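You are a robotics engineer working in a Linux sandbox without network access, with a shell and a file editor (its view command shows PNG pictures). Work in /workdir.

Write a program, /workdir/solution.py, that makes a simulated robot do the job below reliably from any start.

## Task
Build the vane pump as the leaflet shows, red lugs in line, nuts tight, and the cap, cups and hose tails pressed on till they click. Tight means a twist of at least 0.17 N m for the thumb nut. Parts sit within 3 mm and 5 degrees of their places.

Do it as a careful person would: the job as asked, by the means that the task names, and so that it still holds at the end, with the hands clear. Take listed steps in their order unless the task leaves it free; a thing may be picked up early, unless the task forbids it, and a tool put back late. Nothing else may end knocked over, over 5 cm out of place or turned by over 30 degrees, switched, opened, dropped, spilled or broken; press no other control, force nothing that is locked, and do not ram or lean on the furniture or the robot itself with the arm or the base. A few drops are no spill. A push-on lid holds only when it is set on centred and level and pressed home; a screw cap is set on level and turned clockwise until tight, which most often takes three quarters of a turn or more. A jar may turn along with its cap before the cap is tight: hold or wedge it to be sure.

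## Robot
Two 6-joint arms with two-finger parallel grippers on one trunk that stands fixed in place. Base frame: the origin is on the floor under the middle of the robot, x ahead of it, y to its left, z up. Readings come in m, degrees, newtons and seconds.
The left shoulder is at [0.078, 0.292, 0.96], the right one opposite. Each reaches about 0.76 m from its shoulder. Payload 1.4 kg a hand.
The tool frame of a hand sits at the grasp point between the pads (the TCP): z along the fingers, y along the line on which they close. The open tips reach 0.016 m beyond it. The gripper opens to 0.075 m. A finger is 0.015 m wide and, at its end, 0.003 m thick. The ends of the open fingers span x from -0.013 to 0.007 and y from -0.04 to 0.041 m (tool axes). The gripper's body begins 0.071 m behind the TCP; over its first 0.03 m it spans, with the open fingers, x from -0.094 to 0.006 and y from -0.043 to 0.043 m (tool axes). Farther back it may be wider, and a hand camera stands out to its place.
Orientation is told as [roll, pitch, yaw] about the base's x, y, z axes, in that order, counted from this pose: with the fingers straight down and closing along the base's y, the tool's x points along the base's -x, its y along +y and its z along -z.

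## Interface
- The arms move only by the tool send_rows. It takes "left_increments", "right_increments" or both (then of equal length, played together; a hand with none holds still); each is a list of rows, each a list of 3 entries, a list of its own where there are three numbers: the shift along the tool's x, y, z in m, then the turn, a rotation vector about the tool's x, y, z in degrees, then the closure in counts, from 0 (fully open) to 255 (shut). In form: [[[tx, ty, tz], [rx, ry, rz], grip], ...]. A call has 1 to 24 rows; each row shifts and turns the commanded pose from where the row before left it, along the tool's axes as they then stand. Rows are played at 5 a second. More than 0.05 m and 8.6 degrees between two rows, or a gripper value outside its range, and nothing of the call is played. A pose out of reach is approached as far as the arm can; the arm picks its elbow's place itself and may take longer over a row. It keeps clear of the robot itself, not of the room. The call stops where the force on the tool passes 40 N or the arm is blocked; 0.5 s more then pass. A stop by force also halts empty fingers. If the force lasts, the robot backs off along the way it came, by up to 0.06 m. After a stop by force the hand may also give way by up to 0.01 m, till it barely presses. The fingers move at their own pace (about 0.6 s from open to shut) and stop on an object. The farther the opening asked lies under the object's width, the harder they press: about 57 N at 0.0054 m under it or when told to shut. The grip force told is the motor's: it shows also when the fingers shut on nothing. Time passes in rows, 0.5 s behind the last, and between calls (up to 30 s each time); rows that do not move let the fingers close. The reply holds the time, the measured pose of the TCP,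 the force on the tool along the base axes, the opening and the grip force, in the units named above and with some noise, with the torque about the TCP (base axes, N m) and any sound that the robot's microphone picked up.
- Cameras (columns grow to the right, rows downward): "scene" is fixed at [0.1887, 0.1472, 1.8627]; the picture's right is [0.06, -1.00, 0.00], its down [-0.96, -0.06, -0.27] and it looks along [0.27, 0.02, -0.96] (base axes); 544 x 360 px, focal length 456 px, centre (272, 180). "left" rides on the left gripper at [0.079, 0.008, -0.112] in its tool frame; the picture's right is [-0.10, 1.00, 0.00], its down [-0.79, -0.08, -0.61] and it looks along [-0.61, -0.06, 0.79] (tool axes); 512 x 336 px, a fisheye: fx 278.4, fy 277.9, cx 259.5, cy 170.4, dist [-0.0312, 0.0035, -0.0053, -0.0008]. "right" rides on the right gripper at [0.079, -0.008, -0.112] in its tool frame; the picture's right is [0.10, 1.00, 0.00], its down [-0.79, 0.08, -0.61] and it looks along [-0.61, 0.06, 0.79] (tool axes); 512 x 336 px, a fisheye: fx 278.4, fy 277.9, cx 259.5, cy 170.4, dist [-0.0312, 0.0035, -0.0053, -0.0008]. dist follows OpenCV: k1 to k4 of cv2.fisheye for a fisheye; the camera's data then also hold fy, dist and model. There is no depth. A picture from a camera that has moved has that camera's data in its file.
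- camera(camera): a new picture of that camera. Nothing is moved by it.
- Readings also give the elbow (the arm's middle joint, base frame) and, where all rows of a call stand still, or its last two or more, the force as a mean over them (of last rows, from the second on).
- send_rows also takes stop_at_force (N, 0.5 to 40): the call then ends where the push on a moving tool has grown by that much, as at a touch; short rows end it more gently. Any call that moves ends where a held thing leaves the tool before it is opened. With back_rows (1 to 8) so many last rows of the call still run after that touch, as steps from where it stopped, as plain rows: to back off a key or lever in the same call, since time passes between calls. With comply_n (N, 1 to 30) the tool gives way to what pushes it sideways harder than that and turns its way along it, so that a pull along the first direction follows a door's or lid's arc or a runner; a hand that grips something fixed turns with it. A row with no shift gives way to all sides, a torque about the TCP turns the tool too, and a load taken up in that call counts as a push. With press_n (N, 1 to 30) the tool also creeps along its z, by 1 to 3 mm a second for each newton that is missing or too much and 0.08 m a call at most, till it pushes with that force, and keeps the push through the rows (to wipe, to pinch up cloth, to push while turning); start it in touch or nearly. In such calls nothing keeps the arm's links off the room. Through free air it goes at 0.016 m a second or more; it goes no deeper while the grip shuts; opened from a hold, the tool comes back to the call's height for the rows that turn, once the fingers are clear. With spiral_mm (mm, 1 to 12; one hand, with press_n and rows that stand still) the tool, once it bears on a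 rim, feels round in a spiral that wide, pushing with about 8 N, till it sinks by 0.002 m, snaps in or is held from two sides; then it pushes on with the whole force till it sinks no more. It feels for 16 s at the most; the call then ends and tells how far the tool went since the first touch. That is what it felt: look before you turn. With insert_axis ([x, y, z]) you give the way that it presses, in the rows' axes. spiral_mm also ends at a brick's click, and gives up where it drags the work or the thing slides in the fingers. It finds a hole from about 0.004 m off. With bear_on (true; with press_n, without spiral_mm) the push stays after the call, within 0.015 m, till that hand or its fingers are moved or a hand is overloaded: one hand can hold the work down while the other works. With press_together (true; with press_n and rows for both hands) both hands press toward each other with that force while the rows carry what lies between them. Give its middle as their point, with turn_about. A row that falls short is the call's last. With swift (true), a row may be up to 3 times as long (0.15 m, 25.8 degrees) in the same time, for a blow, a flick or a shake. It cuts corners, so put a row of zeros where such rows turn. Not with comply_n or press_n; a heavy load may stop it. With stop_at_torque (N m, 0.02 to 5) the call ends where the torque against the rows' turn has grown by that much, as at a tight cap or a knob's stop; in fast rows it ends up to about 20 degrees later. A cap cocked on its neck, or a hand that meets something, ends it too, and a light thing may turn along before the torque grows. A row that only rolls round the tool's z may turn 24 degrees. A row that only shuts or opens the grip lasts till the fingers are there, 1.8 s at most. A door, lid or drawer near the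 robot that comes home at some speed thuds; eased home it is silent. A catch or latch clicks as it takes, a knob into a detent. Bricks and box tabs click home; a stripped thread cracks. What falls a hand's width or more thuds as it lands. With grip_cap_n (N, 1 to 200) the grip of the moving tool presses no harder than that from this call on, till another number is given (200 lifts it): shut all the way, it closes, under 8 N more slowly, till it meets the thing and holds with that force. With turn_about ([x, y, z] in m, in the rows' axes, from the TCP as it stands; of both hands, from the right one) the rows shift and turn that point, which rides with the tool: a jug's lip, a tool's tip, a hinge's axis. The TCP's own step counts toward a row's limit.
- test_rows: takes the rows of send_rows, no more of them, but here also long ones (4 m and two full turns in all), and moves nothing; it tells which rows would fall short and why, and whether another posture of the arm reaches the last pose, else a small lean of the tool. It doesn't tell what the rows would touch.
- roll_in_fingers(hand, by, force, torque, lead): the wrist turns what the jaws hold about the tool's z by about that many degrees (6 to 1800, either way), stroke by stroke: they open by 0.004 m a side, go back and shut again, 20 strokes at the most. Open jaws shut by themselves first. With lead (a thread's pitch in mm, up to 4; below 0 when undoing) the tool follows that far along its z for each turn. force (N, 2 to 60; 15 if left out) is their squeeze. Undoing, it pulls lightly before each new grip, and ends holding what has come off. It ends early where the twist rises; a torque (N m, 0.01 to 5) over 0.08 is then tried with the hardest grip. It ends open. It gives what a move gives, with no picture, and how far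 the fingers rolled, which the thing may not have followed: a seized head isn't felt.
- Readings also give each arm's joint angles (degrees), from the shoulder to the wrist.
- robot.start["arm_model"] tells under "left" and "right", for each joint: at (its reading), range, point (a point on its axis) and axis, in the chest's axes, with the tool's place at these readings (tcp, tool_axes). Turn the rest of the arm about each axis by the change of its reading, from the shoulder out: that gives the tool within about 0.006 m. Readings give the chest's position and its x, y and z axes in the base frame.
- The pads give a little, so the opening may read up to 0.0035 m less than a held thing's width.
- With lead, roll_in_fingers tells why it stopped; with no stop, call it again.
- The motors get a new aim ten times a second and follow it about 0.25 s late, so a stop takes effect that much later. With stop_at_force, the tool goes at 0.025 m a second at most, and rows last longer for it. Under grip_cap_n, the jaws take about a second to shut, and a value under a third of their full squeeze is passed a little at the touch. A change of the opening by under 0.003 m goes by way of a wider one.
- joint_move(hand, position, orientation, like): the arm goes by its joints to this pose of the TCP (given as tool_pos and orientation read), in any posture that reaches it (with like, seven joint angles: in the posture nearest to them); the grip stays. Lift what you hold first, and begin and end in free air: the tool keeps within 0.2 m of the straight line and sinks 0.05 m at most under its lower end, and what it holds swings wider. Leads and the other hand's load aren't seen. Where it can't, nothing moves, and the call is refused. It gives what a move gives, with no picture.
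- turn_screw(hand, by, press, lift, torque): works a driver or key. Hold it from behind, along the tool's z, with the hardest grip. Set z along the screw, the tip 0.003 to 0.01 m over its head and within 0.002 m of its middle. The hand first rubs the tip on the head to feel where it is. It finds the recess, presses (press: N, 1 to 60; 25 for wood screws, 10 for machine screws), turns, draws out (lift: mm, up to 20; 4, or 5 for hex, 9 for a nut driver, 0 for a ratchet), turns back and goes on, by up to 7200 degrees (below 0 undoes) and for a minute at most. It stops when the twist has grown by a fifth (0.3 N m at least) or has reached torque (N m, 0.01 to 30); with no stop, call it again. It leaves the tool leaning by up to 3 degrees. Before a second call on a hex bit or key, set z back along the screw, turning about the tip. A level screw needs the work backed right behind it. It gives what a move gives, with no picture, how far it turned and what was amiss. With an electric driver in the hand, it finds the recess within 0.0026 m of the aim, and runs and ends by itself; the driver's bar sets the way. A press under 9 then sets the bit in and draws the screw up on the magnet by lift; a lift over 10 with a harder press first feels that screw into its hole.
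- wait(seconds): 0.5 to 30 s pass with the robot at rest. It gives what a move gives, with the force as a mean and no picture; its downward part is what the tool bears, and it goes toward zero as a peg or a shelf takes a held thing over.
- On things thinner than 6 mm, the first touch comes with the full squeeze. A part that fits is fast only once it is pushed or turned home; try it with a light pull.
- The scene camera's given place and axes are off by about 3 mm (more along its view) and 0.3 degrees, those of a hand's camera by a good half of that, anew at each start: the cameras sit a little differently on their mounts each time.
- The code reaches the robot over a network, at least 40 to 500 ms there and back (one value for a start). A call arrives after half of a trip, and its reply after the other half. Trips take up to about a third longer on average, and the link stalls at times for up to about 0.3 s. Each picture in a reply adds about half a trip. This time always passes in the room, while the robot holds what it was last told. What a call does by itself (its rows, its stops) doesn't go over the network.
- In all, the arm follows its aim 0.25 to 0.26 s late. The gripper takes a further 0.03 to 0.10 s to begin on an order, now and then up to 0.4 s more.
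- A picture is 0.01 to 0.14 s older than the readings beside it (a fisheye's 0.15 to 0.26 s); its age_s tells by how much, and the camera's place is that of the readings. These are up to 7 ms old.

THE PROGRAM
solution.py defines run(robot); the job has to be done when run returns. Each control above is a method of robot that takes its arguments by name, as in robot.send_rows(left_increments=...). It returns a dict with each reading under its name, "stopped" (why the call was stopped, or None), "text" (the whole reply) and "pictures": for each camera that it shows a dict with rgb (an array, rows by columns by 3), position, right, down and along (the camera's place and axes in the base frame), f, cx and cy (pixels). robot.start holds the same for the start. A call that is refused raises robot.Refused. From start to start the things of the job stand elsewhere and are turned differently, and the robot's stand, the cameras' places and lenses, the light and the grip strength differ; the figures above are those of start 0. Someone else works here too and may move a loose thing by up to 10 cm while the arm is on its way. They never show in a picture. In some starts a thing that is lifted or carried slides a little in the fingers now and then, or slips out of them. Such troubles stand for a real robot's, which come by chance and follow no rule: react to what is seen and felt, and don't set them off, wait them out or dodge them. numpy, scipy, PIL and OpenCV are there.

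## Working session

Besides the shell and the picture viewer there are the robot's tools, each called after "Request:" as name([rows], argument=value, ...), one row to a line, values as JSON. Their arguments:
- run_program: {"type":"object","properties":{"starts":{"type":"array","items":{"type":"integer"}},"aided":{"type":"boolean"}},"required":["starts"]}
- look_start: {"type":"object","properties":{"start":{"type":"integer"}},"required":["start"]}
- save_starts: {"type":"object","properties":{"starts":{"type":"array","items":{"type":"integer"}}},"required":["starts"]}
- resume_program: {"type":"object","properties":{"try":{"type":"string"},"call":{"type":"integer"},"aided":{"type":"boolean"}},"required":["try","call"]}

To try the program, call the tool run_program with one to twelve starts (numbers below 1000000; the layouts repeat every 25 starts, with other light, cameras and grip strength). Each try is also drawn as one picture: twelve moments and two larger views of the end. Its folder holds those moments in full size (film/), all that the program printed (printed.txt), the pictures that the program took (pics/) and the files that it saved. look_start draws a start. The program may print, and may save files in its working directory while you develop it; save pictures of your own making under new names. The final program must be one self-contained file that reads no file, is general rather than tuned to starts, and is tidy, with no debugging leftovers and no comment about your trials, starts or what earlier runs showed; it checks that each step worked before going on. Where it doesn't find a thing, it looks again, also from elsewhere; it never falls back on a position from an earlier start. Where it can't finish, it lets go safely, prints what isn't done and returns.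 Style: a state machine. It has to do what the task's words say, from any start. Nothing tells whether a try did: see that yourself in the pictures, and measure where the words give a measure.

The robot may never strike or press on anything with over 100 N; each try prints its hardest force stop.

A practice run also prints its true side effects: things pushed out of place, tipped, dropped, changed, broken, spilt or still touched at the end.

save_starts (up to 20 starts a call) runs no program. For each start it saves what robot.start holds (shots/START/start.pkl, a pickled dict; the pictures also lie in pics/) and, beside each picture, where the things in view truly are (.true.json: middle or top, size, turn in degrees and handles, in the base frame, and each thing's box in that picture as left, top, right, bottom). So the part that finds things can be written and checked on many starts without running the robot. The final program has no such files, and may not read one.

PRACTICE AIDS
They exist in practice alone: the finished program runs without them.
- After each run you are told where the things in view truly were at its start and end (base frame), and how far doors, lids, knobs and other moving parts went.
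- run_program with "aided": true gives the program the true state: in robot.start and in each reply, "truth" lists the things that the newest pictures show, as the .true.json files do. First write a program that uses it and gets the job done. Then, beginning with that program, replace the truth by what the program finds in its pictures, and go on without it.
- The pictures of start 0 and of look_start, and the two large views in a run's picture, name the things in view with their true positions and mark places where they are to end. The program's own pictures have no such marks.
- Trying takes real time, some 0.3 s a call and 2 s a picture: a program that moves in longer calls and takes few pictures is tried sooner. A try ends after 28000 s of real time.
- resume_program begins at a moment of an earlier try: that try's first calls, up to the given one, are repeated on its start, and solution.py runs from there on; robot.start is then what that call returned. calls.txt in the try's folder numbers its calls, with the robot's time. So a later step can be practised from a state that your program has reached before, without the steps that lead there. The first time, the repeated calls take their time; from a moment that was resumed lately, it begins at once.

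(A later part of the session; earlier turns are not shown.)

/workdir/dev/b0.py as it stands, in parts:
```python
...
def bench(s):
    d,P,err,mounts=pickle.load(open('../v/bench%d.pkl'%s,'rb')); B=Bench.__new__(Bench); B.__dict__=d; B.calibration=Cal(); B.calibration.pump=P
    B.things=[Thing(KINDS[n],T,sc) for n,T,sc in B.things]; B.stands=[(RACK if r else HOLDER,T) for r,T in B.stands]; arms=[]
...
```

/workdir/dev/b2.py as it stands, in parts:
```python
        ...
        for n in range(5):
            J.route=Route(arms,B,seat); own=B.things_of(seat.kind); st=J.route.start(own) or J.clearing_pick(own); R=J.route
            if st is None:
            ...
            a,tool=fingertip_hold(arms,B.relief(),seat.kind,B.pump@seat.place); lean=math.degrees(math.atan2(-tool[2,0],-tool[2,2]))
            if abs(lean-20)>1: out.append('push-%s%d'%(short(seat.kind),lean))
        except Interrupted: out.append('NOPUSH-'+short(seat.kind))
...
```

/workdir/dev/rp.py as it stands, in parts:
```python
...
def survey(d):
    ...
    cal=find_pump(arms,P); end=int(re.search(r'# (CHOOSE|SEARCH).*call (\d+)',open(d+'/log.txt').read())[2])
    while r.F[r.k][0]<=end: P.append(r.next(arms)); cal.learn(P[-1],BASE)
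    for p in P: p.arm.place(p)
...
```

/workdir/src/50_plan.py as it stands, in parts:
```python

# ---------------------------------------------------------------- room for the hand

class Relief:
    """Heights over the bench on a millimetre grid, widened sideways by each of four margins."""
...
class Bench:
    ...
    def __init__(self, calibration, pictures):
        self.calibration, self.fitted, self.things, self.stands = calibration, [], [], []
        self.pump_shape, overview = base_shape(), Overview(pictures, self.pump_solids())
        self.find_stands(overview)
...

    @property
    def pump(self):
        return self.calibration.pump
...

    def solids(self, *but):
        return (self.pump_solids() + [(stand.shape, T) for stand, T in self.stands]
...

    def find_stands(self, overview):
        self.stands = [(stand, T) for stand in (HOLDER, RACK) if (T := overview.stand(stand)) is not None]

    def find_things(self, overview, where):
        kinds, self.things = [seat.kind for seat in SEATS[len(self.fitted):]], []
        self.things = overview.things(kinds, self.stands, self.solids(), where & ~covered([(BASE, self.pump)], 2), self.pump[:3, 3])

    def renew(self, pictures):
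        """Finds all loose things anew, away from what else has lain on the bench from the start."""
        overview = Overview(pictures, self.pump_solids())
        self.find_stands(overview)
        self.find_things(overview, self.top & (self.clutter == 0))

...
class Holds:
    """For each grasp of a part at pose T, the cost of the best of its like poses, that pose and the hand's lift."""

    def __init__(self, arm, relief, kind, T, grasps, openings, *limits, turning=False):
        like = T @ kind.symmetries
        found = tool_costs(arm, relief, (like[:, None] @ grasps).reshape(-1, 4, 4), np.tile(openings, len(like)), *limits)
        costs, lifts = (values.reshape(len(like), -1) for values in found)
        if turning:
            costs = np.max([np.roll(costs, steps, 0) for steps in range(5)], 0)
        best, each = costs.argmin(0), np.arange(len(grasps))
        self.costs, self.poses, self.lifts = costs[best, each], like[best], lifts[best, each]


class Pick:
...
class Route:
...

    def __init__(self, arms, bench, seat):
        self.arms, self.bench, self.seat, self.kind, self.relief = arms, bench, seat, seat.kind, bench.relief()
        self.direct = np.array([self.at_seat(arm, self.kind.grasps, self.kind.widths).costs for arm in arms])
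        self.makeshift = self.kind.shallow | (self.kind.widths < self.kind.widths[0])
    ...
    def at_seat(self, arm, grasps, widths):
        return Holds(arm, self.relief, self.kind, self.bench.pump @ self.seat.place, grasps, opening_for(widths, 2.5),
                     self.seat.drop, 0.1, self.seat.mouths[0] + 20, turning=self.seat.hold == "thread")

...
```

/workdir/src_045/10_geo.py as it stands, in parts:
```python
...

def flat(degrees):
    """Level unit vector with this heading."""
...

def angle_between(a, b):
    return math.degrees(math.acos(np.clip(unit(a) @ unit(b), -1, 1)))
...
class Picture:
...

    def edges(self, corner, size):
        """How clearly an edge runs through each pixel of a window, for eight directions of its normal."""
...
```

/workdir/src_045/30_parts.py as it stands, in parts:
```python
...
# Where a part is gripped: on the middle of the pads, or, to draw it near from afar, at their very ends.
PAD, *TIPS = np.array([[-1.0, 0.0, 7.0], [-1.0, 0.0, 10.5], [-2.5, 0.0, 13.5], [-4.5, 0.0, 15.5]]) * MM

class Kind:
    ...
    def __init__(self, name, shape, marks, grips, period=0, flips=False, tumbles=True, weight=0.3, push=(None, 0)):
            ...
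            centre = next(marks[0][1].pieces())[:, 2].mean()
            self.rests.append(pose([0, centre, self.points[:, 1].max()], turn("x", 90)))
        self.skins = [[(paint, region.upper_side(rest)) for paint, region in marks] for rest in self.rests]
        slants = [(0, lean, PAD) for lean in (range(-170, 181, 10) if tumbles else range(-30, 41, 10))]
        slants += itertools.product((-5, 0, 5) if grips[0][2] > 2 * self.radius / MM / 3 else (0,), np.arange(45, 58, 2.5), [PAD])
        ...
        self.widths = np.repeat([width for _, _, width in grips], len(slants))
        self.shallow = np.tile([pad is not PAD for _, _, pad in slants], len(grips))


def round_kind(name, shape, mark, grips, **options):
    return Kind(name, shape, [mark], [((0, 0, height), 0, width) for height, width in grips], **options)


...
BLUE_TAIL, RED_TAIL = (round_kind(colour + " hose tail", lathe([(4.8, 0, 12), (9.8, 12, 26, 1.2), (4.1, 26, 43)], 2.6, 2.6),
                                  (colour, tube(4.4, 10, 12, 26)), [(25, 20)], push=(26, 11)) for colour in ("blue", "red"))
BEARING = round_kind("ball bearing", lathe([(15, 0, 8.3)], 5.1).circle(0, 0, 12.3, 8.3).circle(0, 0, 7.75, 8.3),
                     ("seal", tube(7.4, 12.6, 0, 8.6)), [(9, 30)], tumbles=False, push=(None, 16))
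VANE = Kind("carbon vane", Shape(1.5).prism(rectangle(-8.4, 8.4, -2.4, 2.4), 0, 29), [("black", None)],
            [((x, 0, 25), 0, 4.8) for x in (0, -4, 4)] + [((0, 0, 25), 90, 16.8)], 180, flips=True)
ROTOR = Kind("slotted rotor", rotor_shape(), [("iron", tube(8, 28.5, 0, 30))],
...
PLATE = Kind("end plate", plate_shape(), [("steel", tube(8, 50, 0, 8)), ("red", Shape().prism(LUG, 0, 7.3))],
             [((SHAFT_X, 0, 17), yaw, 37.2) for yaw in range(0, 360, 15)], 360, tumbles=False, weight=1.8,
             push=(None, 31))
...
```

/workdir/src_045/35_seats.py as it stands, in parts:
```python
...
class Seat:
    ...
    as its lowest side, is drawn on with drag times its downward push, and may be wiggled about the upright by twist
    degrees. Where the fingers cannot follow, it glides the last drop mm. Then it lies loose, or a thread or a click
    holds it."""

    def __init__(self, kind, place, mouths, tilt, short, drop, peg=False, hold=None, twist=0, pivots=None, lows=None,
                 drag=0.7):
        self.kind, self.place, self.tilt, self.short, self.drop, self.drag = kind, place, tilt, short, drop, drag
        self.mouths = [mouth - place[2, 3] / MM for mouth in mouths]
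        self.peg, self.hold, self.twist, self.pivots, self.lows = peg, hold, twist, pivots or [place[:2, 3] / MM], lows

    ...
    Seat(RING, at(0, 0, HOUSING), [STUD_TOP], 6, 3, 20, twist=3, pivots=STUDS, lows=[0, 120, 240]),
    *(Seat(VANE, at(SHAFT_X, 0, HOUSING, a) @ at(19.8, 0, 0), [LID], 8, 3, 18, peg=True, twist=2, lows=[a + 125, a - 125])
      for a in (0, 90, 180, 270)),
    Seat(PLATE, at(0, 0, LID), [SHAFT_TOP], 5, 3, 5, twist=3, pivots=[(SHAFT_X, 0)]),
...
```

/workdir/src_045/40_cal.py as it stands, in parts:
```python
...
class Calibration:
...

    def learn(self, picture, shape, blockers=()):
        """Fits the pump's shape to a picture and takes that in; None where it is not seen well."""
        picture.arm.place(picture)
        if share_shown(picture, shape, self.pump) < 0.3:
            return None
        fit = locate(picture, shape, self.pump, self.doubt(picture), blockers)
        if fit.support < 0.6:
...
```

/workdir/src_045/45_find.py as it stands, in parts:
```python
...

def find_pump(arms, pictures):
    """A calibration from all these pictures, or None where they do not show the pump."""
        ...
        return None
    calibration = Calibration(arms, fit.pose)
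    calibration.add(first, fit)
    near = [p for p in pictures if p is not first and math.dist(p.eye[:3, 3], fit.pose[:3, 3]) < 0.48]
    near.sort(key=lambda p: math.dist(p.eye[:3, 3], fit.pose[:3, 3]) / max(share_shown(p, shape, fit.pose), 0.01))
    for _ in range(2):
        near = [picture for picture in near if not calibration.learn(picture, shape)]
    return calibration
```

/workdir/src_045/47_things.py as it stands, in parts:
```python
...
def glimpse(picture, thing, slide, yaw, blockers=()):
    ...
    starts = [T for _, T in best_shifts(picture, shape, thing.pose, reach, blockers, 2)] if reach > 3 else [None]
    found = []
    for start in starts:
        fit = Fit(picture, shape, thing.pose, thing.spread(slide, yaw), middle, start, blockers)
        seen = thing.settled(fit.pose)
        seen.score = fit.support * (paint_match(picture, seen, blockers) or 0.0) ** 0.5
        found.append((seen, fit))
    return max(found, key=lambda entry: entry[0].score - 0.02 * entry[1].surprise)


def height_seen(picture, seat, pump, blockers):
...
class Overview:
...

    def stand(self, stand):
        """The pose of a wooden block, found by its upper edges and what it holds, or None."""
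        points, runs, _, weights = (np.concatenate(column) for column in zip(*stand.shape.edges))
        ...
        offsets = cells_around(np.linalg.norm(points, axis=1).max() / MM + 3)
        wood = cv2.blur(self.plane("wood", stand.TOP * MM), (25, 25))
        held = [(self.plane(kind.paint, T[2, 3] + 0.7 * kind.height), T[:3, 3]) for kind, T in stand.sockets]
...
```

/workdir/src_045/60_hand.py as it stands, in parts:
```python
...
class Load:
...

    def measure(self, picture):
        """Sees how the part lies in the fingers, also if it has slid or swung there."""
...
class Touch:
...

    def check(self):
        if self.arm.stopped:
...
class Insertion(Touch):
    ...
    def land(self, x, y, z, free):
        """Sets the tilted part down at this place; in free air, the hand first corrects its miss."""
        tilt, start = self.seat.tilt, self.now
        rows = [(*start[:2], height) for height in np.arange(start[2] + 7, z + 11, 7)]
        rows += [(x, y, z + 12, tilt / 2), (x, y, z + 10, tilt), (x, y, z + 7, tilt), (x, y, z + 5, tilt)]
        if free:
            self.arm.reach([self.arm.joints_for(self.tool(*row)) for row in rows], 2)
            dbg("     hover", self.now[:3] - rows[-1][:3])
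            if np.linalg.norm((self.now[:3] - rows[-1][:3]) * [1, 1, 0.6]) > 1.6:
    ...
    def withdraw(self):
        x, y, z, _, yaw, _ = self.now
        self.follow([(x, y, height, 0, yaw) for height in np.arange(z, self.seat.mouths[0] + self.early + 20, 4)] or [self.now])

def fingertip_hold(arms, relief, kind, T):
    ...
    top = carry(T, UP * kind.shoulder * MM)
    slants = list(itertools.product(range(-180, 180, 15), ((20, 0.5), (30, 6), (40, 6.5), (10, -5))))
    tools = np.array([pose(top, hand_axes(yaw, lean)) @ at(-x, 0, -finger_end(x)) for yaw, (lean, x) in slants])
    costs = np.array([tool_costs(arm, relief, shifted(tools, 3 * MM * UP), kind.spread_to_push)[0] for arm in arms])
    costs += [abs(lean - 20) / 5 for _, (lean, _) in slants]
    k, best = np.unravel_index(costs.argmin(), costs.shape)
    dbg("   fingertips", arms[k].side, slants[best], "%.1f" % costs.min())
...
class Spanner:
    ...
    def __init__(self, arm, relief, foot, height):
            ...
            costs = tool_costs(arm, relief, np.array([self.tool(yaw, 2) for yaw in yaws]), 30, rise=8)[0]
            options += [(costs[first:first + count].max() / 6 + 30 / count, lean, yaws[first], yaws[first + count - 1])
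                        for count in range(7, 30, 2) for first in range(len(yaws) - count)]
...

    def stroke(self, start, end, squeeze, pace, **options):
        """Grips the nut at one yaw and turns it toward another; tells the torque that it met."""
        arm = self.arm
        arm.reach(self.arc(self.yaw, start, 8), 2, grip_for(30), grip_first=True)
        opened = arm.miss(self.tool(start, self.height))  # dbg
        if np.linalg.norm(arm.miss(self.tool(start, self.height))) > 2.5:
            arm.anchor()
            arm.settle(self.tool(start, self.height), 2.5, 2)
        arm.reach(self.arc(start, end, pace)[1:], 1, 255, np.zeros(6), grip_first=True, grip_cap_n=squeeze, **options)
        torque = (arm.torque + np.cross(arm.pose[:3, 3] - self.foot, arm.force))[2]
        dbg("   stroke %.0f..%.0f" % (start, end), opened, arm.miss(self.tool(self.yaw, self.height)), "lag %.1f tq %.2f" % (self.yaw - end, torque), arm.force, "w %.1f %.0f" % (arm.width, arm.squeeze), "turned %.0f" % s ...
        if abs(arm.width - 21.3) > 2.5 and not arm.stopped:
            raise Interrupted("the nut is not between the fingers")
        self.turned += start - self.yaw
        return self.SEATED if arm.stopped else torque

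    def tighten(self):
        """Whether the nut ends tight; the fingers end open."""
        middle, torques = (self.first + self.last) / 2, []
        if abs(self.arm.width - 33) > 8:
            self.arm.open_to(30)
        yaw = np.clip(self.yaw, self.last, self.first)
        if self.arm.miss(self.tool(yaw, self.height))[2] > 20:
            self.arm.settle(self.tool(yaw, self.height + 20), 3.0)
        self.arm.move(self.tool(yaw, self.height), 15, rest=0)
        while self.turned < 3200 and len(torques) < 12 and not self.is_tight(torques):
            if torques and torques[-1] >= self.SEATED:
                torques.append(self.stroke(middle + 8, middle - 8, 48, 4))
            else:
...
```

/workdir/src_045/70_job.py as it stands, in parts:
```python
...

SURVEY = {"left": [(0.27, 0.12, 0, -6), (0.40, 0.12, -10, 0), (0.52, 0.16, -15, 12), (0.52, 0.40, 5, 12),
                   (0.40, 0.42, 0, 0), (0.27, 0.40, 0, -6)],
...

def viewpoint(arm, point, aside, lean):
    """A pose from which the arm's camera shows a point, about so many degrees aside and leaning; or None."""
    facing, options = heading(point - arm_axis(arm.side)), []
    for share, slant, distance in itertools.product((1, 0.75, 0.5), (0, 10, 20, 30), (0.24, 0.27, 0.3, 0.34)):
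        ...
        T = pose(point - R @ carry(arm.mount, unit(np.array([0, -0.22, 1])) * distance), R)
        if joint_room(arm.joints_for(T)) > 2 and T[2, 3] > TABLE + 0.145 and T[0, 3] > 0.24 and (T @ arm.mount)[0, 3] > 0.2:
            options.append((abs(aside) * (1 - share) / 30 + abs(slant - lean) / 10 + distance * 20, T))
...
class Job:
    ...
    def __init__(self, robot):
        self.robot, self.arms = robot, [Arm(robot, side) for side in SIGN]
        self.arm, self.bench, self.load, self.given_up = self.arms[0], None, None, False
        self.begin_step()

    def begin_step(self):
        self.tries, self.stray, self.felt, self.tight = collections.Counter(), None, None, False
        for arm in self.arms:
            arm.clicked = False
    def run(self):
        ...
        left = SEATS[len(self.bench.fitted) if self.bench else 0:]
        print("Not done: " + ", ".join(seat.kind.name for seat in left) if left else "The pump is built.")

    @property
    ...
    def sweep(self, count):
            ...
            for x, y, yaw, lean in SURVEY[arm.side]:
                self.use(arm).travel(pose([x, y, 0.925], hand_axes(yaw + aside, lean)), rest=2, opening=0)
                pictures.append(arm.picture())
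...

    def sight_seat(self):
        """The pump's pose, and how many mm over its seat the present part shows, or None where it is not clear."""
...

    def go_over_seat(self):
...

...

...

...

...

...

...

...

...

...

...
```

```bash
cd /workdir && cat > dev/ed.py <<'EOF'
def sub(f,a,b,n=1):
    f='/workdir/src/'+f; s=open(f).read(); assert s.count(a)>=1,(f,a)
    if n==1: assert s.count(a)==1,(f,a,s.count(a))
    open(f,'w').write(s.replace(a,b))
def between(f,a,b,new):
    f='/workdir/src/'+f; s=open(f).read(); assert s.count(a)==1,(f,a,s.count(a)); i=s.index(a); j=s.index(b,i+1) if b else len(s)
    open(f,'w').write(s[:i]+new+s[j:])
EOF
cd dev && python - <<'EOF'
from ed import *
f='30_parts.py'
sub(f,"[-2.5, 0.0, 13.5], [-4.5, 0.0, 15.5]]","[-2.5, 0.0, 12.5], [-4.5, 0.0, 14.0]]")
sub(f,'''            self.rests.append(pose([0, centre, self.points[:, 1].max()], turn("x", 90)))
''','''            self.rests.append(pose([0, centre, self.points[:, 1].max()], turn("x", 90)))
            self.rests += [pose([-centre, 0, self.points[:, 0].max()], turn("y", 90))] * bool(period)
''')
sub(f,'''        self.shallow = np.tile([pad is not PAD for _, _, pad in slants], len(grips))
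''','''        self.shallow = np.tile([pad is not PAD for _, _, pad in slants], len(grips))

    def like_rest(self, T):
        """Of the poses in which the part looks as at T, the one that is nearest to one of its rests."""
        return max(T @ self.symmetries, key=lambda like: max(rest[2, :3] @ like[2, :3] for rest in self.rests))
''')
sub(f,"[(25, 20)], push=(26, 11)","[(26.5, 20)], push=(26, 11)")
sub(f,"[(9, 30)], tumbles=False","[(12, 30)], tumbles=False")
sub(f,"[((x, 0, 25), 0, 4.8) for x in (0, -4, 4)] + [((0, 0, 25), 90, 16.8)]","[((x, 0, 26), 0, 4.8) for x in (0, -4, 4)] + [((0, 0, 25), 90, 16.8)]")
sub(f,"[((SHAFT_X, 0, 17), yaw, 37.2)","[((SHAFT_X, 0, 18.5), yaw, 37.2)")
f='35_seats.py'
sub(f,'''degrees. Where the fingers cannot follow, it glides the last drop mm. Then it lies loose, or a thread or a click
    holds it."""''','''degrees. Where the fingers cannot follow, it glides the last drop mm. Then it lies loose, or a thread or a click
    holds it. Before all that it hovers so many mm over the first opening."""''')
sub(f,"drag=0.7):","drag=0.7, hover=18):")
sub(f,'''        self.peg, self.hold''','''        self.hover = self.mouths[0] + hover
        self.peg, self.hold''')
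sub(f,'''[LID], 8, 3, 18, peg=True, twist=2, lows=[a + 125, a - 125])
      for a in''','''[LID], 8, 3, 20, peg=True, twist=2, lows=[a + 125, a - 125],
           hover=31) for a in''')
f='45_find.py'
between(f,'def find_pump(','    calibration = Calibration','''def best_fit(pictures, shape, guesses, blockers=()):
    """The best fit of the pump's shape near any of these poses, and the picture that shows it."""
    tried = []
    for rank, guess in itertools.product(range(min(len(pictures), 3)), guesses):
        picture = sorted(pictures, key=lambda p: -share_shown(p, shape, guess) ** 2 / math.dist(p.eye[:3, 3], guess[:3, 3]))[rank]
        tried.append((locate(picture, shape, guess, spread([3] * 3, [15] * 3), blockers), picture))
        if tried[-1][0].support > 0.72 and tried[-1][0].seen > 100:
            break
    return max(tried, key=lambda entry: entry[0].support * min(entry[0].seen, 100))


def find_pump(arms, pictures):
    """A calibration from all these pictures, or None where they do not show the pump."""
    fit, first = best_fit(pictures, BASE, pump_guesses(pictures))
    if fit.support < 0.55:
        return None
''')
sub(f,"max(share_shown(p, shape, fit.pose), 0.01))","max(share_shown(p, BASE, fit.pose), 0.01))")
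sub(f,"calibration.learn(picture, shape)]","calibration.learn(picture)]")
f='40_cal.py'
sub(f,"def learn(self, picture, shape, blockers=()):","def learn(self, picture):")
sub(f,"share_shown(picture, shape, self.pump) < 0.3","share_shown(picture, BASE, self.pump) < 0.3")
sub(f,"fit = locate(picture, shape, self.pump, self.doubt(picture), blockers)","fit = locate(picture, BASE, self.pump, self.doubt(picture))")
f='47_things.py'
sub(f,'''    def stand(self, stand):
        """The pose of a wooden block, found by its upper edges and what it holds, or None."""''','''    def stand(self, stand, where, before):
        """The pose of a wooden block in these cells, found by its upper edges and what it holds; else the one before."""''')
sub(f,"stand.TOP * MM), (25, 25))","stand.TOP * MM), (25, 25)) * where")
sub(f,'''        found = []
        for (_, T), half in itertools.product(sorted(guesses, key=lambda guess: -guess[0])[:5], (0, 180)):
            fits = [Fit(picture, stand.shape, T @ at(0, 0, 0, half), spread([0.3, 0.3, 3], [3, 3, 1.5]))
                    for picture in self.views_of(T[:3, 3], 3)]
            found.append((np.mean([fit.support for fit in fits]), max(fits, key=lambda fit: fit.support * fit.seen).pose))
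        support, T = max(found, key=lambda entry: entry[0], default=(0, None))
        return pose([*T[:2, 3], TABLE], turn("z", heading(T[:, 0]))) if support > 0.45 else None
''','''        found = []
        guesses = [T @ at(0, 0, 0, half) for _, T in sorted(guesses, key=lambda guess: -guess[0])[:5] for half in (0, 180)]
        for T in guesses + [before] * (before is not None):
            if fits := [Fit(picture, stand.shape, T, spread([0.3, 0.3, 3], [3, 3, 1.5])) for picture in self.views_of(T[:3, 3], 3)]:
                found.append((np.mean([fit.support for fit in fits]) + 0.1 * (T is before),
                              max(fits, key=lambda fit: fit.support * fit.seen).pose))
        support, T = max(found, key=lambda entry: entry[0], default=(0, None))
        return on_table(T) if support > 0.45 else before
''')
f='10_geo.py'
f='00_head.py' if 'def flat(' in open('/workdir/src/00_head.py').read() else f
sub(f,'''def angle_between(a, b):''','''def on_table(T):
    return pose([*T[:2, 3], TABLE], turn("z", heading(T[:, 0])))


def angle_between(a, b):''')
f='10_geo.py'
sub(f,'''    def edges(self, corner, size):''','''    def without_edges(self, shape, T):
        """The same picture with the edges of a known shape left out of all measuring."""
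        points, runs = visible_edges(self, shape, T)[:2]
        ends = np.stack([self.project(carry(T, points + runs * step * MM)) for step in (-1.2, 1.2)], 1)
        other = copy.copy(self)
        other.free = self.free & (cv2.polylines(np.zeros(self.size, np.uint8), np.round(ends).astype(np.int32), False, 1, 2) == 0)
        return other

    def edges(self, corner, size):''')
f='50_plan.py'
sub(f,'''        self.calibration, self.fitted, self.things, self.stands = calibration, [], [], []
''','''        self.calibration, self.pump, self.fitted, self.things, self.stands = calibration, calibration.pump, [], [], []
''')
between(f,'''    @property
    def pump(self):''','    def solids(','''    def sight_pump(self, pictures, blockers=()):
        """The pump's pose as these pictures show it, or None; if it has been moved, its new place is noted."""
        def fit_at(T, picture):
            return locate(picture, self.pump_shape, T, self.calibration.doubt(picture) * 4, blockers)

        fit = fit_at(self.pump, max(pictures, key=lambda picture: share_shown(picture, BASE, self.pump)
                                    / math.dist(picture.eye[:3, 3], self.pump[:3, 3])))
        dbg("   pump %.2f/%d" % (fit.support, fit.seen), twist_between(self.pump, fit.pose, pictures[0].tool[:3, 3]))
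        if fit.support < 0.6:
            guesses = [self.pump @ at(0, 0, 0, yaw) for yaw in (0, -12, 12)] + pump_guesses(pictures)
            rough, picture = best_fit(pictures, self.pump_shape, guesses, blockers)
            other = fit_at(on_table(rough.pose), picture)
            dbg("   pump anew %.2f %.2f/%d" % (rough.support, other.support, other.seen), twist_between(self.pump, other.pose, self.pump[:3, 3]))
            if other.support > max(fit.support + 0.1, 0.55) and other.seen > 80:
                fit = other
        if fit.support < 0.42 or fit.seen < 40:
            return None
        moved = twist_between(self.pump, fit.pose, self.pump[:3, 3])
        if fit.support > 0.55 and math.hypot(*moved[3:5]) + 2 * abs(moved[2]) > 6:
            dbg("   PUMP MOVED", moved)
            self.pump = on_table(fit.pose)
        return fit.pose

    def pump_solids(self):
        return [(BASE, self.pump)] + [(seat.kind.shape, self.pump @ seat.place) for seat in self.fitted]

''')
between(f,"    def find_stands(","    def find_things(",'''    def find_stands(self, overview):
        before, self.stands = dict(self.stands), []
        for stand in (RACK, HOLDER):
            free = ~covered([(other.shape, T) for other, T in self.stands], 12)
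            if (T := overview.stand(stand, free, before.get(stand))) is not None:
                self.stands.append((stand, T))

''')
sub(f,'''        overview = Overview(pictures, self.pump_solids())
        self.find_stands(overview)
        self.find_things(overview, self.top & (self.clutter == 0))''','''        self.sight_pump(pictures)
        overview = Overview(pictures, self.pump_solids())
        self.find_stands(overview)
        self.find_things(overview, self.top & (self.clutter == 0))''')
sub(f,'''    """For each grasp of a part at pose T, the cost of the best of its like poses, that pose and the hand's lift."""

    def __init__(self, arm, relief, kind, T, grasps, openings, *limits, turning=False):
        like = T @ kind.symmetries
        found = tool_costs(arm, relief, (like[:, None] @ grasps).reshape(-1, 4, 4), np.tile(openings, len(like)), *limits)
        costs, lifts = (values.reshape(len(like), -1) for values in found)
''','''    """For each grasp of a part at pose T, the cost of the best of its like poses, that pose and the hand's lift.

    Tool poses near the shunned ones cost more; a turning part needs room for a sixth of a turn."""

    def __init__(self, arm, relief, kind, T, grasps, openings, *limits, turning=False, shunned=()):
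        like = T @ kind.symmetries
        tools = like[:, None] @ grasps
        found = tool_costs(arm, relief, tools.reshape(-1, 4, 4), np.tile(openings, len(like)), *limits)
        costs, lifts = (values.reshape(len(like), -1) for values in found)
        for tool in shunned:
            costs = costs + 1.5 * np.exp(4 * ((tools[..., :3, :3] * tool[:3, :3]).sum((-1, -2)) - 3))
''')
sub(f,'''    def __init__(self, arms, bench, seat):
        self.arms, self.bench, self.seat, self.kind, self.relief = arms, bench, seat, seat.kind, bench.relief()
''','''    def __init__(self, arms, bench, seat, failed=()):
        """failed lists the tool's poses in which the part would not go in."""
        self.arms, self.bench, self.seat, self.kind, self.relief = arms, bench, seat, seat.kind, bench.relief()
        self.failed = failed
''')
sub(f,'''self.seat.drop, 0.1, self.seat.mouths[0] + 20, turning=self.seat.hold == "thread")''','''self.seat.drop, 0.1, self.seat.hover, turning=self.seat.hold == "thread", shunned=self.failed)''')
f='60_hand.py'
between(f,"    def measure(self, picture):","\n\n# ------",'''    def measure(self, picture, *behind):
        """Sees how the part lies in the fingers, also if it has slid or swung there; behind is a known shape and its pose."""
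        picture = picture.without_edges(*behind) if behind else picture
        expected, pivot, axes = picture.tool @ self.place, carry(picture.tool, PAD), picture.tool[:3, :3]
        yaw, shape = 2 if self.kind.period else 0.5, self.kind.shape
        fit = Fit(picture, shape, expected, spread([0.5, 0.8, yaw], [1, 0.4, 1], axes), pivot)
        slid = max((Fit(picture, shape, shifted(picture.tool @ self.first_place, -UP * slide * MM),
                        spread([0.7, 4, yaw], [1.5, 0.4, 1.5], axes), pivot, reach=6) for slide in range(0, 16, 3)),
                   key=lambda each: each.support * min(each.seen, 12))
        dbg("   held", *(f"{f.support:.2f}/{f.seen:.0f} {np.kron(np.eye(2), axes.T) @ twist_between(expected, f.pose, pivot)}" for f in (fit, slid)))
        if slid.support > max(fit.support + 0.12, 0.45):
            fit = slid
        self.place = inverse(picture.tool) @ fit.pose
''')
sub(f,'''        tilt, start = self.seat.tilt, self.now
        rows = [(*start[:2], height) for height in np.arange(start[2] + 7, z + 11, 7)]
''','''        tilt, start = self.seat.tilt, self.now
        if free and start[2] > z + 14 and math.hypot(*start[:2]) > 4:
            self.arm.settle(self.tool(0, 0, start[2]), 3.5, 2)
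        rows = [(*start[:2], height) for height in np.arange(start[2] + 7, z + 11, 7)]
        rows += [(x, y, height) for height in np.arange(z + 20, start[2] - 2, 8)[::-1]]
''')
sub(f,"np.arange(z, self.seat.mouths[0] + self.early + 20, 4)","np.arange(z, self.seat.hover + self.early, 4)")
sub(f,'''    slants = list(itertools.product(range(-180, 180, 15), ((20, 0.5), (30, 6), (40, 6.5), (10, -5))))
    tools = np.array([pose(top, hand_axes(yaw, lean)) @ at(-x, 0, -finger_end(x)) for yaw, (lean, x) in slants])
''','''    slants = list(itertools.product(range(-180, 180, 15), (12, 20, 30, 40)))
    tools = np.array([pose(top, hand_axes(yaw, lean)) @ at(-PAD_SIDE, 0, -PAD_END) for yaw, lean in slants])
''')
sub(f,"    costs += [abs(lean - 20) / 5 for _, (lean, _) in slants]\n","")
sub(f,"costs[first:first + count].max() / 6 + 30 / count","costs[first:first + count].max() / 3.5 + 30 / count")
between(f,"    def stroke(","    def tighten(",'''    def stroke(self, start, end, squeeze, pace, **options):
        """Grips the nut at one yaw and turns it toward another; tells the torque that it met."""
        arm, tool = self.arm, self.tool(start, self.height)
        arm.reach(self.arc(self.yaw, start, 8), 2, grip_for(30), grip_first=True)
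        opened = arm.miss(tool)  # dbg
        if np.linalg.norm(arm.miss(tool) * [1, 1, 0.6]) > 2.5:
            arm.anchor()
            arm.settle(tool, 3.0, 2)
        if math.hypot(*arm.miss(tool)[:2]) > 6 or abs(self.yaw - start) > 6:
            dbg("   caught", arm.miss(tool), self.yaw - start)
            self.first -= 20
            if self.first < self.last + 20:
                raise Interrupted("the open fingers catch on something beside the nut")
            return 0.0
        arm.reach(self.arc(start, end, pace)[1:], 1, 255, np.zeros(6), grip_first=True, grip_cap_n=squeeze, **options)
        torque = (arm.torque + np.cross(arm.pose[:3, 3] - self.foot, arm.force))[2]
        drawn = arm.miss(self.tool(self.yaw, self.height)) * [1, 1, 0]
        dbg("   stroke %.0f..%.0f" % (start, end), opened, arm.miss(self.tool(self.yaw, self.height)), "lag %.1f tq %.2f" % (self.yaw - end, torque), arm.force, "w %.1f %.0f" % (arm.width, arm.squeeze), "turned %.0f" % self.turned)
        if abs(arm.width - 21.3) > 2.5 and not arm.stopped:
            raise Interrupted("the nut is not between the fingers")
        self.foot = self.foot + unit(drawn) * np.clip(np.linalg.norm(drawn) - 3, 0, 4) / 2 * MM
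        self.turned += start - self.yaw
        return self.SEATED if arm.stopped else torque

''')
EOF
python - <<'EOF'
import sys; sys.path.insert(0,'/workdir/dev')
import load
EOF
```

```text
(no output)
```

```bash
cd /workdir/dev && python - <<'EOF'
from ed import *
f='60_hand.py'
sub(f,'''    @property
    def yaw(self):
        return heading''','''    @property
    def middle(self):
        return (self.first + self.last) / 2

    @property
    def yaw(self):
        return heading''')
sub(f,"        middle, torques = (self.first + self.last) / 2, []\n","        torques = []\n")
sub(f,"self.stroke(middle + 8, middle - 8, 48, 4)","self.stroke(self.middle + 8, self.middle - 8, 48, 4)")
f='70_job.py'
between(f,'SURVEY = {','\n\ndef viewpoint','''SURVEY = {"left": [(0.27, 0.12, 0, -6), (0.40, 0.12, -10, 0), (0.51, 0.16, -15, 14), (0.515, 0.40, 5, 13),
                   (0.40, 0.42, 0, 0), (0.27, 0.40, 0, -6)],
          "right": [(0.27, -0.10, 0, -6), (0.40, -0.10, 0, 0), (0.50, -0.13, 15, 14), (0.52, -0.33, 0, 12),
                    (0.40, -0.33, 0, 0), (0.27, -0.33, 0, -6)]}
''')
sub(f,"        if joint_room(arm.joints_for(T)) > 2 and T[2, 3]","        q = arm.joints_for(T)\n        if joint_room(q) > 2 and q[2] > STRETCHED - 4 and T[2, 3]")
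sub(f,'''        self.arm, self.bench, self.load, self.given_up = self.arms[0], None, None, False
''','''        self.arm, self.bench, self.load, self.given_up, self.unsure = self.arms[0], None, None, False, []
''')
sub(f,'''        self.tries, self.stray, self.felt, self.tight = collections.Counter(), None, None, False
''','''        self.tries, self.failed, self.stray, self.felt = collections.Counter(), [], None, None
        self.entered = self.tight = self.pump_lost = False
''')
sub(f,'''        print("Not done: " + ", ".join(seat.kind.name for seat in left) if left else "The pump is built.")
''','''        for label, seats in (("Not done: ", left), ("Not seen in its place: ", self.unsure)):
            if seats:
                print(label + ", ".join(seat.kind.name for seat in seats))
''')
sub(f,'''                self.use(arm).travel(pose([x, y, 0.925], hand_axes(yaw + aside, lean)), rest=2, opening=0)''','''                self.use(arm).travel(arm.true_pose(pose([x, y, 0.93], hand_axes(yaw + aside, lean))), rest=2, opening=0)''')
between(f,"    def sight_pump(","    def go_over_seat(",'''    def sight_seat(self):
        """The pump's pose, and how many mm over its seat the present part shows, or None where it is not clear."""
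        seat, bench, picture = self.seat, self.bench, self.arm.picture()
        pump = bench.sight_pump([picture], [(seat.kind.shape, bench.pump @ seat.place)])
        pump = bench.pump if pump is None else pump
        height, score = height_seen(picture, seat, pump, [(bench.pump_shape, shifted(pump, -3 * MM * UP))])
        dbg_shot(picture, [(seat.kind.shape, shifted(pump @ seat.place, UP * height * MM))], "check")
        dbg("   seen h %.1f score %.2f" % (height, score), dbg_truth(self))
        return pump, height if score > {VANE: 0.55, DOWEL: 0.33}.get(seat.kind, 0.4) else None

''')
between(f,"    def go_over_seat(","    # -----",'''    def go_over_seat(self):
        """Brings the fingertips of the better arm over the seat; tells the pose, on the pump, in which they bear on its part."""
        seat, relief = self.seat, self.bench.relief()
        arm, tool = fingertip_hold(self.arms, relief, seat.kind, self.bench.pump @ seat.place)
        self.use(arm).travel(shifted(tool, UP * (seat.hover + 2) * MM), relief, opening=seat.kind.spread_to_push)
        return inverse(self.bench.pump) @ tool

''')
sub(f,"calibration.learn(pictures[-1], BASE)","calibration.learn(pictures[-1])")
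sub(f,'''        bench, kind = self.bench, self.seat.kind
        before''','''        bench, kind, self.pump_lost = self.bench, self.seat.kind, False
        before''')
sub(f,"self.route = Route(self.arms, self.bench, self.seat)","self.route = Route(self.arms, self.bench, self.seat, self.failed)")
sub(f,"        self.load, self.felt = load, None\n","        self.load, self.felt, self.entered = load, None, False\n")
sub(f,"if load.makeshift or self.given_up else","if load.makeshift or self.given_up or self.pump_lost else")
sub(f,"height = self.seat.mouths[0] + 18 if","height = self.seat.hover if")
sub(f,'''    def has_slid(self, picture):''','''    def has_slid(self, picture, *behind):''')
sub(f,'''        self.load.measure(picture)
        return math''','''        self.load.measure(picture, *behind)
        return math''')
sub(f,'''        self.bench.things.append(thing)
        self.tries.update''','''        self.bench.things.append(Thing(load.kind, load.kind.like_rest(thing.pose)))
        self.tries.update''')
sub(f,"return State.FINISH if self.given_up else State.CHOOSE","return State.FINISH if self.given_up else State.SEARCH if self.pump_lost else State.CHOOSE")
between(f,"    def insert(self):","    def press(self):",'''    def insert(self):
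        load, seat, bench, picture = self.load, self.seat, self.bench, self.arm.picture()
        known, pump = bench.pump, bench.sight_pump([picture], [(load.kind.shape, load.pose)])
        self.pump_lost = pump is None and self.may("lose pump", 1)
        pump = known if pump is None else pump
        slid = self.has_slid(picture, bench.pump_shape, pump)
        dbg_shot(picture, [(load.kind.shape, load.pose), (self.bench.pump_shape, pump)], "over")
        if slid or self.pump_lost or bench.pump is not known and self.may("replan", 4):
            self.route.relief = bench.relief()
            return State.CARRY
        if not self.may("insert", 8):
            return State.FINISH
        goal = pump @ inverse(known) @ self.goal.pose
        way = self.way = Insertion.easiest(load, seat, pump, goal, self.route.relief, self.tries["insert"] - 1)
        self.nut_foot, self.nut_height, self.arm.clicked = goal[:3, 3], 6.0, False
        self.entered = way.work_in(self.goal.lift)
        if not self.entered:
            self.failed.append(way.seated)
            way.withdraw()
            if way.height > seat.mouths[0] + 3:
                return State.CARRY
        return State.PRESS if seat.hold == "click" else State.RELEASE

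''')
between(f,"    def screw(self):","    def push(self):",'''    def screw(self):
        relief = self.bench.relief()
        spanner = min((Spanner(arm, relief, self.nut_foot, self.nut_height) for arm in self.arms),
                      key=lambda each: each.cost + 0.5 * (each.arm is not self.arm))
        dbg("   spanner %.1f lean %d %d..%d" % (spanner.cost, spanner.lean, spanner.first, spanner.last), spanner.arm.side)
        if spanner.arm is not self.arm:
            self.arm.rise(45)
            self.use(spanner.arm).travel(spanner.tool(spanner.middle, 45), relief, opening=30)
            spanner.foot = carry(self.sight_seat()[0], self.seat.place[:3, 3])
        self.tight = spanner.tighten()
        self.arm.rise(45)
        return State.CHECK

''')
sub(f,"pump @ inverse(self.bench.pump) @ tool, carry","pump @ tool, carry")
between(f,"    def check(self):","        if seat.hold == \"thread\" and seen is not None",'''    def is_in_place(self, seen):
        """Judges the present part by the height at which it was seen and felt, and by what else was felt and heard."""
        seat, looks_right = self.seat, seen is not None and seen < 2
        feels_right = self.felt is not None and -4 < self.felt < 2.6
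        if seat.hold:
            return (self.tight or self.arm.clicked) and (seen is None or seen < 3 or feels_right)
        if seat.kind is BEARING:
            return feels_right and (seen is None or seen < 3)
        if seat.kind is VANE and seen is None:
            return self.entered or feels_right and self.tries["inspect"] > 0
        return looks_right or feels_right

    def check(self):
        """Goes on only if the present part is in its place."""
        seat, (pump, seen) = self.seat, self.sight_seat()
        height = seen if self.felt is None else self.felt
        dbg("   check", seen, self.felt, self.entered, self.tight, self.arm.clicked, "OK" if self.is_in_place(seen) else "BAD")
        if self.is_in_place(seen):
            self.unsure += [seat] * (seat.kind is VANE and seen is None and not self.entered)
            self.bench.fit(seat)
            self.begin_step()
            return State.CHOOSE
        if seat.kind is VANE and seen is None and not self.tries["inspect"]:
            return State.SEARCH
''')
EOF
cd /workdir && sed -i 's/cal.learn(P\[-1\],BASE)/cal.learn(P[-1])/' dev/rp.py && sed -i 's/B.calibration.pump=P/B.calibration.pump=B.pump=P/' dev/b0.py && sed -i "s/J.route=Route(arms,B,seat)/J.route=Route(arms,B,seat)/; s/if abs(lean-20)>1/if lean>21/" dev/b2.py && cd dev && (time python b2.py 'range(0,25,2)' | grep -v fingertips > ../v/b2a.txt & python b2.py 'range(1,25,2)' | grep -v fingertips > ../v/b2b.txt; wait; cat ../v/b2a.txt ../v/b2b.txt)
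```

```text
0 9s push-pin29 push-pin29 rinL10[0.3+inf]> rinL20[0.2+2.0] push-rin29 push-van29 vanL29[0.7+6.9] push-van29 plaL52[4.5+3.3] push-pla29 (40:100) push-nut29 (50:80) nutR10[0.7+inf]> nutR-30[2.4+3.1] (40:80) push-nut29 push-bea29 push-cap29 push-fil29 push-cup29 push-blu29 push-red29
2 7s (30:120) push-nut29 (0:140) (35:100) filR20[0.0+inf]> filL20[0.0+0.6] push-fil29 cupR10[0.0+inf]> cupL10[0.0+1.0] push-cup29 push-blu29
4 9s push-pin40 push-pin29 push-rot29 push-rin29 vanL10[0.3+inf]> vanR29[0.3+4.1] push-van40 vanL55[2.7+10.2] push-van29 push-van29 vanL10[0.4+inf]> vanR40[0.7+5.6] push-van29 plaL40[0.8+inf]> plaR29[1.1+1.0] push-pla29 (45:100) push-nut40 (35:130) push-nut29 (25:120) push-bea29 push-cap29 push-fil29 push-cup29 bluR0[1.1+inf]> bluR-30[2.6+2.5] push-blu29 push-red29
6 7s push-pin29 push-pin29 push-rot29 push-rin29 push-van40 vanL29[0.9+6.2] push-van29 push-van29 vanL40[0.9+9.1] push-van29 push-pla29 (50:80) push-nut40 (30:100) (35:90) push-nut29 push-bea29 push-cap29 push-fil29 push-cup29 push-blu29 push-red29
8 7s (30:130) push-nut29 (30:80) (5:130) push-blu29
10 8s (10:140) (0:140) (30:110)
12 7s (25:130) push-nut29 (0:140) (30:100) push-fil29 push-cup29 push-blu29
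14 6s push-van29 push-pla29 (35:110) push-nut29 (25:140) (10:120) push-cap29 cupR45[1.8+4.9] push-blu29 push-red29
16 9s push-pin40 pinR52[9.0+2.5] push-pin29 push-rot29 push-rin29 vanL10[0.2+inf]> vanR29[0.3+4.4] push-van40 vanL50[2.7+9.5] push-van29 push-van29 vanL10[0.4+inf]> vanR40[0.7+6.0] push-van29 push-pla29 (45:90) push-nut40 (40:130) push-nut29 (30:90) push-nut29 push-bea29 push-cap29 push-fil29 fil:NONE(774,-422;seat 0.7) push-fil29 push-cup29 push-cup29 push-blu29 push-red29
18 7s (20:140) (0:140) (0:140) push-red29
20 8s push-van29 vanL10[0.3+inf]> vanR20[0.0+2.5] vanL10[0.4+inf]> vanR20[0.0+3.9] (35:120) push-nut29 (20:140) (15:120) push-cap29 push-blu29 push-red29
22 7s pinR29[0.5+inf]> pinL20[0.0+0.6] push-pin29 push-van29 push-van29 push-pla29 (40:110) push-nut29 (55:90) (40:80) push-nut29 push-bea29 push-cap29 push-fil29 push-cup29 push-blu29 push-red29
24 7s (10:140) (40:70) (15:120) cupR10[0.0+inf]> cupL10[0.0+1.0] push-blu29
1 8s push-pin29 push-pin29 push-rot29 push-rin29 push-van29 vanL29[0.6+9.2] push-van29 plaL58[11.2+inf]> plaL29[0.3+0.7] push-pla29 (40:100) push-nut40 (45:100) (30:80) push-nut29 push-bea29 push-cap29 push-fil29 cupL57[5.5+3.8] push-cup29 push-blu29 push-red29
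3 9s vanL10[0.6+inf]> vanL20[0.1+3.8] vanL10[0.6+inf]> vanL20[0.1+2.6] vanL0[0.3+inf]> vanR10[0.2+3.7] (25:140) (10:100) (0:140) push-red29
5 7s vanL10[0.0+inf]> vanR10[0.2+3.7] (20:140) (15:100) (0:140) push-red29
7 9s push-pin29 push-pin29 push-rot29 rinL40[1.0+inf]> rinL45[1.5+5.4] push-rin29 push-van29 push-van29 plaL-20[2.1+4.7] push-pla29 (40:100) push-nut40 (15:110) (30:100) push-bea29 push-cap29 push-blu29 push-red29
9 8s (15:140) (35:80) (5:140) push-blu29
11 8s (10:140) (0:140) (30:110) push-blu29
13 7s (20:140) (0:140) (30:110) push-blu29
15 8s vanL10[0.0+inf]> vanR10[0.2+3.7] (20:140) (10:100) (0:140) push-red29
17 7s push-rin29 push-van29 push-pla29 (40:110) push-nut29 (35:140) (10:130) push-bea29 push-cap29 push-blu29 push-red29
19 7s (25:130) push-nut29 (50:110) (35:100) push-fil29 push-cup29 push-blu29
21 7s (40:110) (40:80) (10:120) push-blu29
23 8s push-pin29 push-rot29 push-rin29 push-van29 push-van29 push-pla29 (40:100) push-nut29 (35:130) nutL50[1.7+inf]> nutL-30[3.2+3.2] (30:140) push-bea29 push-cap29 push-red29
real	1m39.478s
user	1m39.345s
sys	0m1.419s
```

```bash
cd /workdir/dev && cat > t.py <<'EOF'
from b0 import *
np.set_printoptions(linewidth=220,suppress=True,precision=1)
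for s in (4,6,1,0):
    B,arms=bench(s); B.fitted=SEATS[:4]; print(s,B.pump[:2,3]*1e3)
    for seat in SEATS[4:8]:
        R=Route(arms,B,seat); out=[]
        for k,a in enumerate(arms):
            H=R.at_seat(a,VANE.grasps,VANE.widths); c=np.where(R.makeshift,np.inf,H.costs)
            for w in (4.8,16.8):
                cc=np.where(VANE.widths==w,c,np.inf); g=cc.argmin()
                if np.isfinite(cc[g]):
                    T=shifted(H.poses[g]@VANE.grasps[g],UP*H.lifts[g]*MM); lean=math.degrees(math.atan2(-T[2,0],-T[2,2]))
                    out.append('%s w%.0f c%.1f lean%.0f lift%.0f q2 %.0f/%.0f q4 %.0f q5 %.0f|'%(a.side[0],w,cc[g],lean,H.lifts[g],a.joints_for(T)[2],a.joints_for(shifted(T,UP*.045))[2],*a.joints_for(T)[4:]))
        print('  ',*out); B.fitted=B.fitted+[seat]
EOF
python t.py
```

```text
4 [551.1 -52.5]
   l w5 c10.6 lean45 lift20 q2 41/29 q4 115 q5 29| r w5 c4.1 lean30 lift15 q2 57/48 q4 102 q5 23|
   l w5 c10.2 lean55 lift15 q2 48/41 q4 40 q5 -54| r w5 c9.3 lean40 lift18 q2 49/40 q4 52 q5 -64|
   l w5 c3.4 lean40 lift15 q2 55/47 q4 114 q5 33| r w5 c2.5 lean30 lift15 q2 76/71 q4 103 q5 26|
   r w5 c5.6 lean40 lift15 q2 57/49 q4 50 q5 -70|
6 [548.1  43.8]
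   l w5 c4.1 lean30 lift15 q2 54/45 q4 101 q5 27| r w5 c8.2 lean40 lift18 q2 47/37 q4 112 q5 32|
   l w5 c5.8 lean40 lift18 q2 55/47 q4 50 q5 -66| r w5 c13.1 lean45 lift20 q2 36/19 q4 50 q5 -51|
   l w5 c2.5 lean30 lift15 q2 75/69 q4 102 q5 30| r w5 c3.2 lean30 lift15 q2 48/37 q4 107 q5 36|
   l w5 c9.1 lean40 lift18 q2 48/37 q4 51 q5 -60| r w5 c5.9 lean45 lift16 q2 52/44 q4 48 q5 -56|
1 [547.   41.6]
   l w5 c4.0 lean30 lift15 q2 57/49 q4 103 q5 27| r w5 c8.6 lean45 lift20 q2 52/45 q4 116 q5 32|
   l w5 c4.9 lean30 lift16 q2 51/40 q4 61 q5 -65|
   l w5 c2.4 lean20 lift17 q2 58/49 q4 99 q5 30| r w5 c3.3 lean40 lift15 q2 63/56 q4 115 q5 36|
   l w5 c8.6 lean40 lift18 q2 53/44 q4 53 q5 -60| r w5 c7.6 lean45 lift20 q2 42/29 q4 50 q5 -55|
0 [549.8  93.9]
   l w5 c3.9 lean30 lift15 q2 66/60 q4 100 q5 23|
   l w5 c5.0 lean30 lift15 q2 52/43 q4 60 q5 -71|
   l w5 c2.4 lean20 lift17 q2 67/60 q4 97 q5 25| r w5 c4.3 lean45 lift15 q2 53/45 q4 123 q5 39|
   l w5 c6.9 lean30 lift15 q2 45/33 q4 61 q5 -65| r w5 c6.9 lean53 lift17 q2 48/40 q4 48 q5 -47|
```

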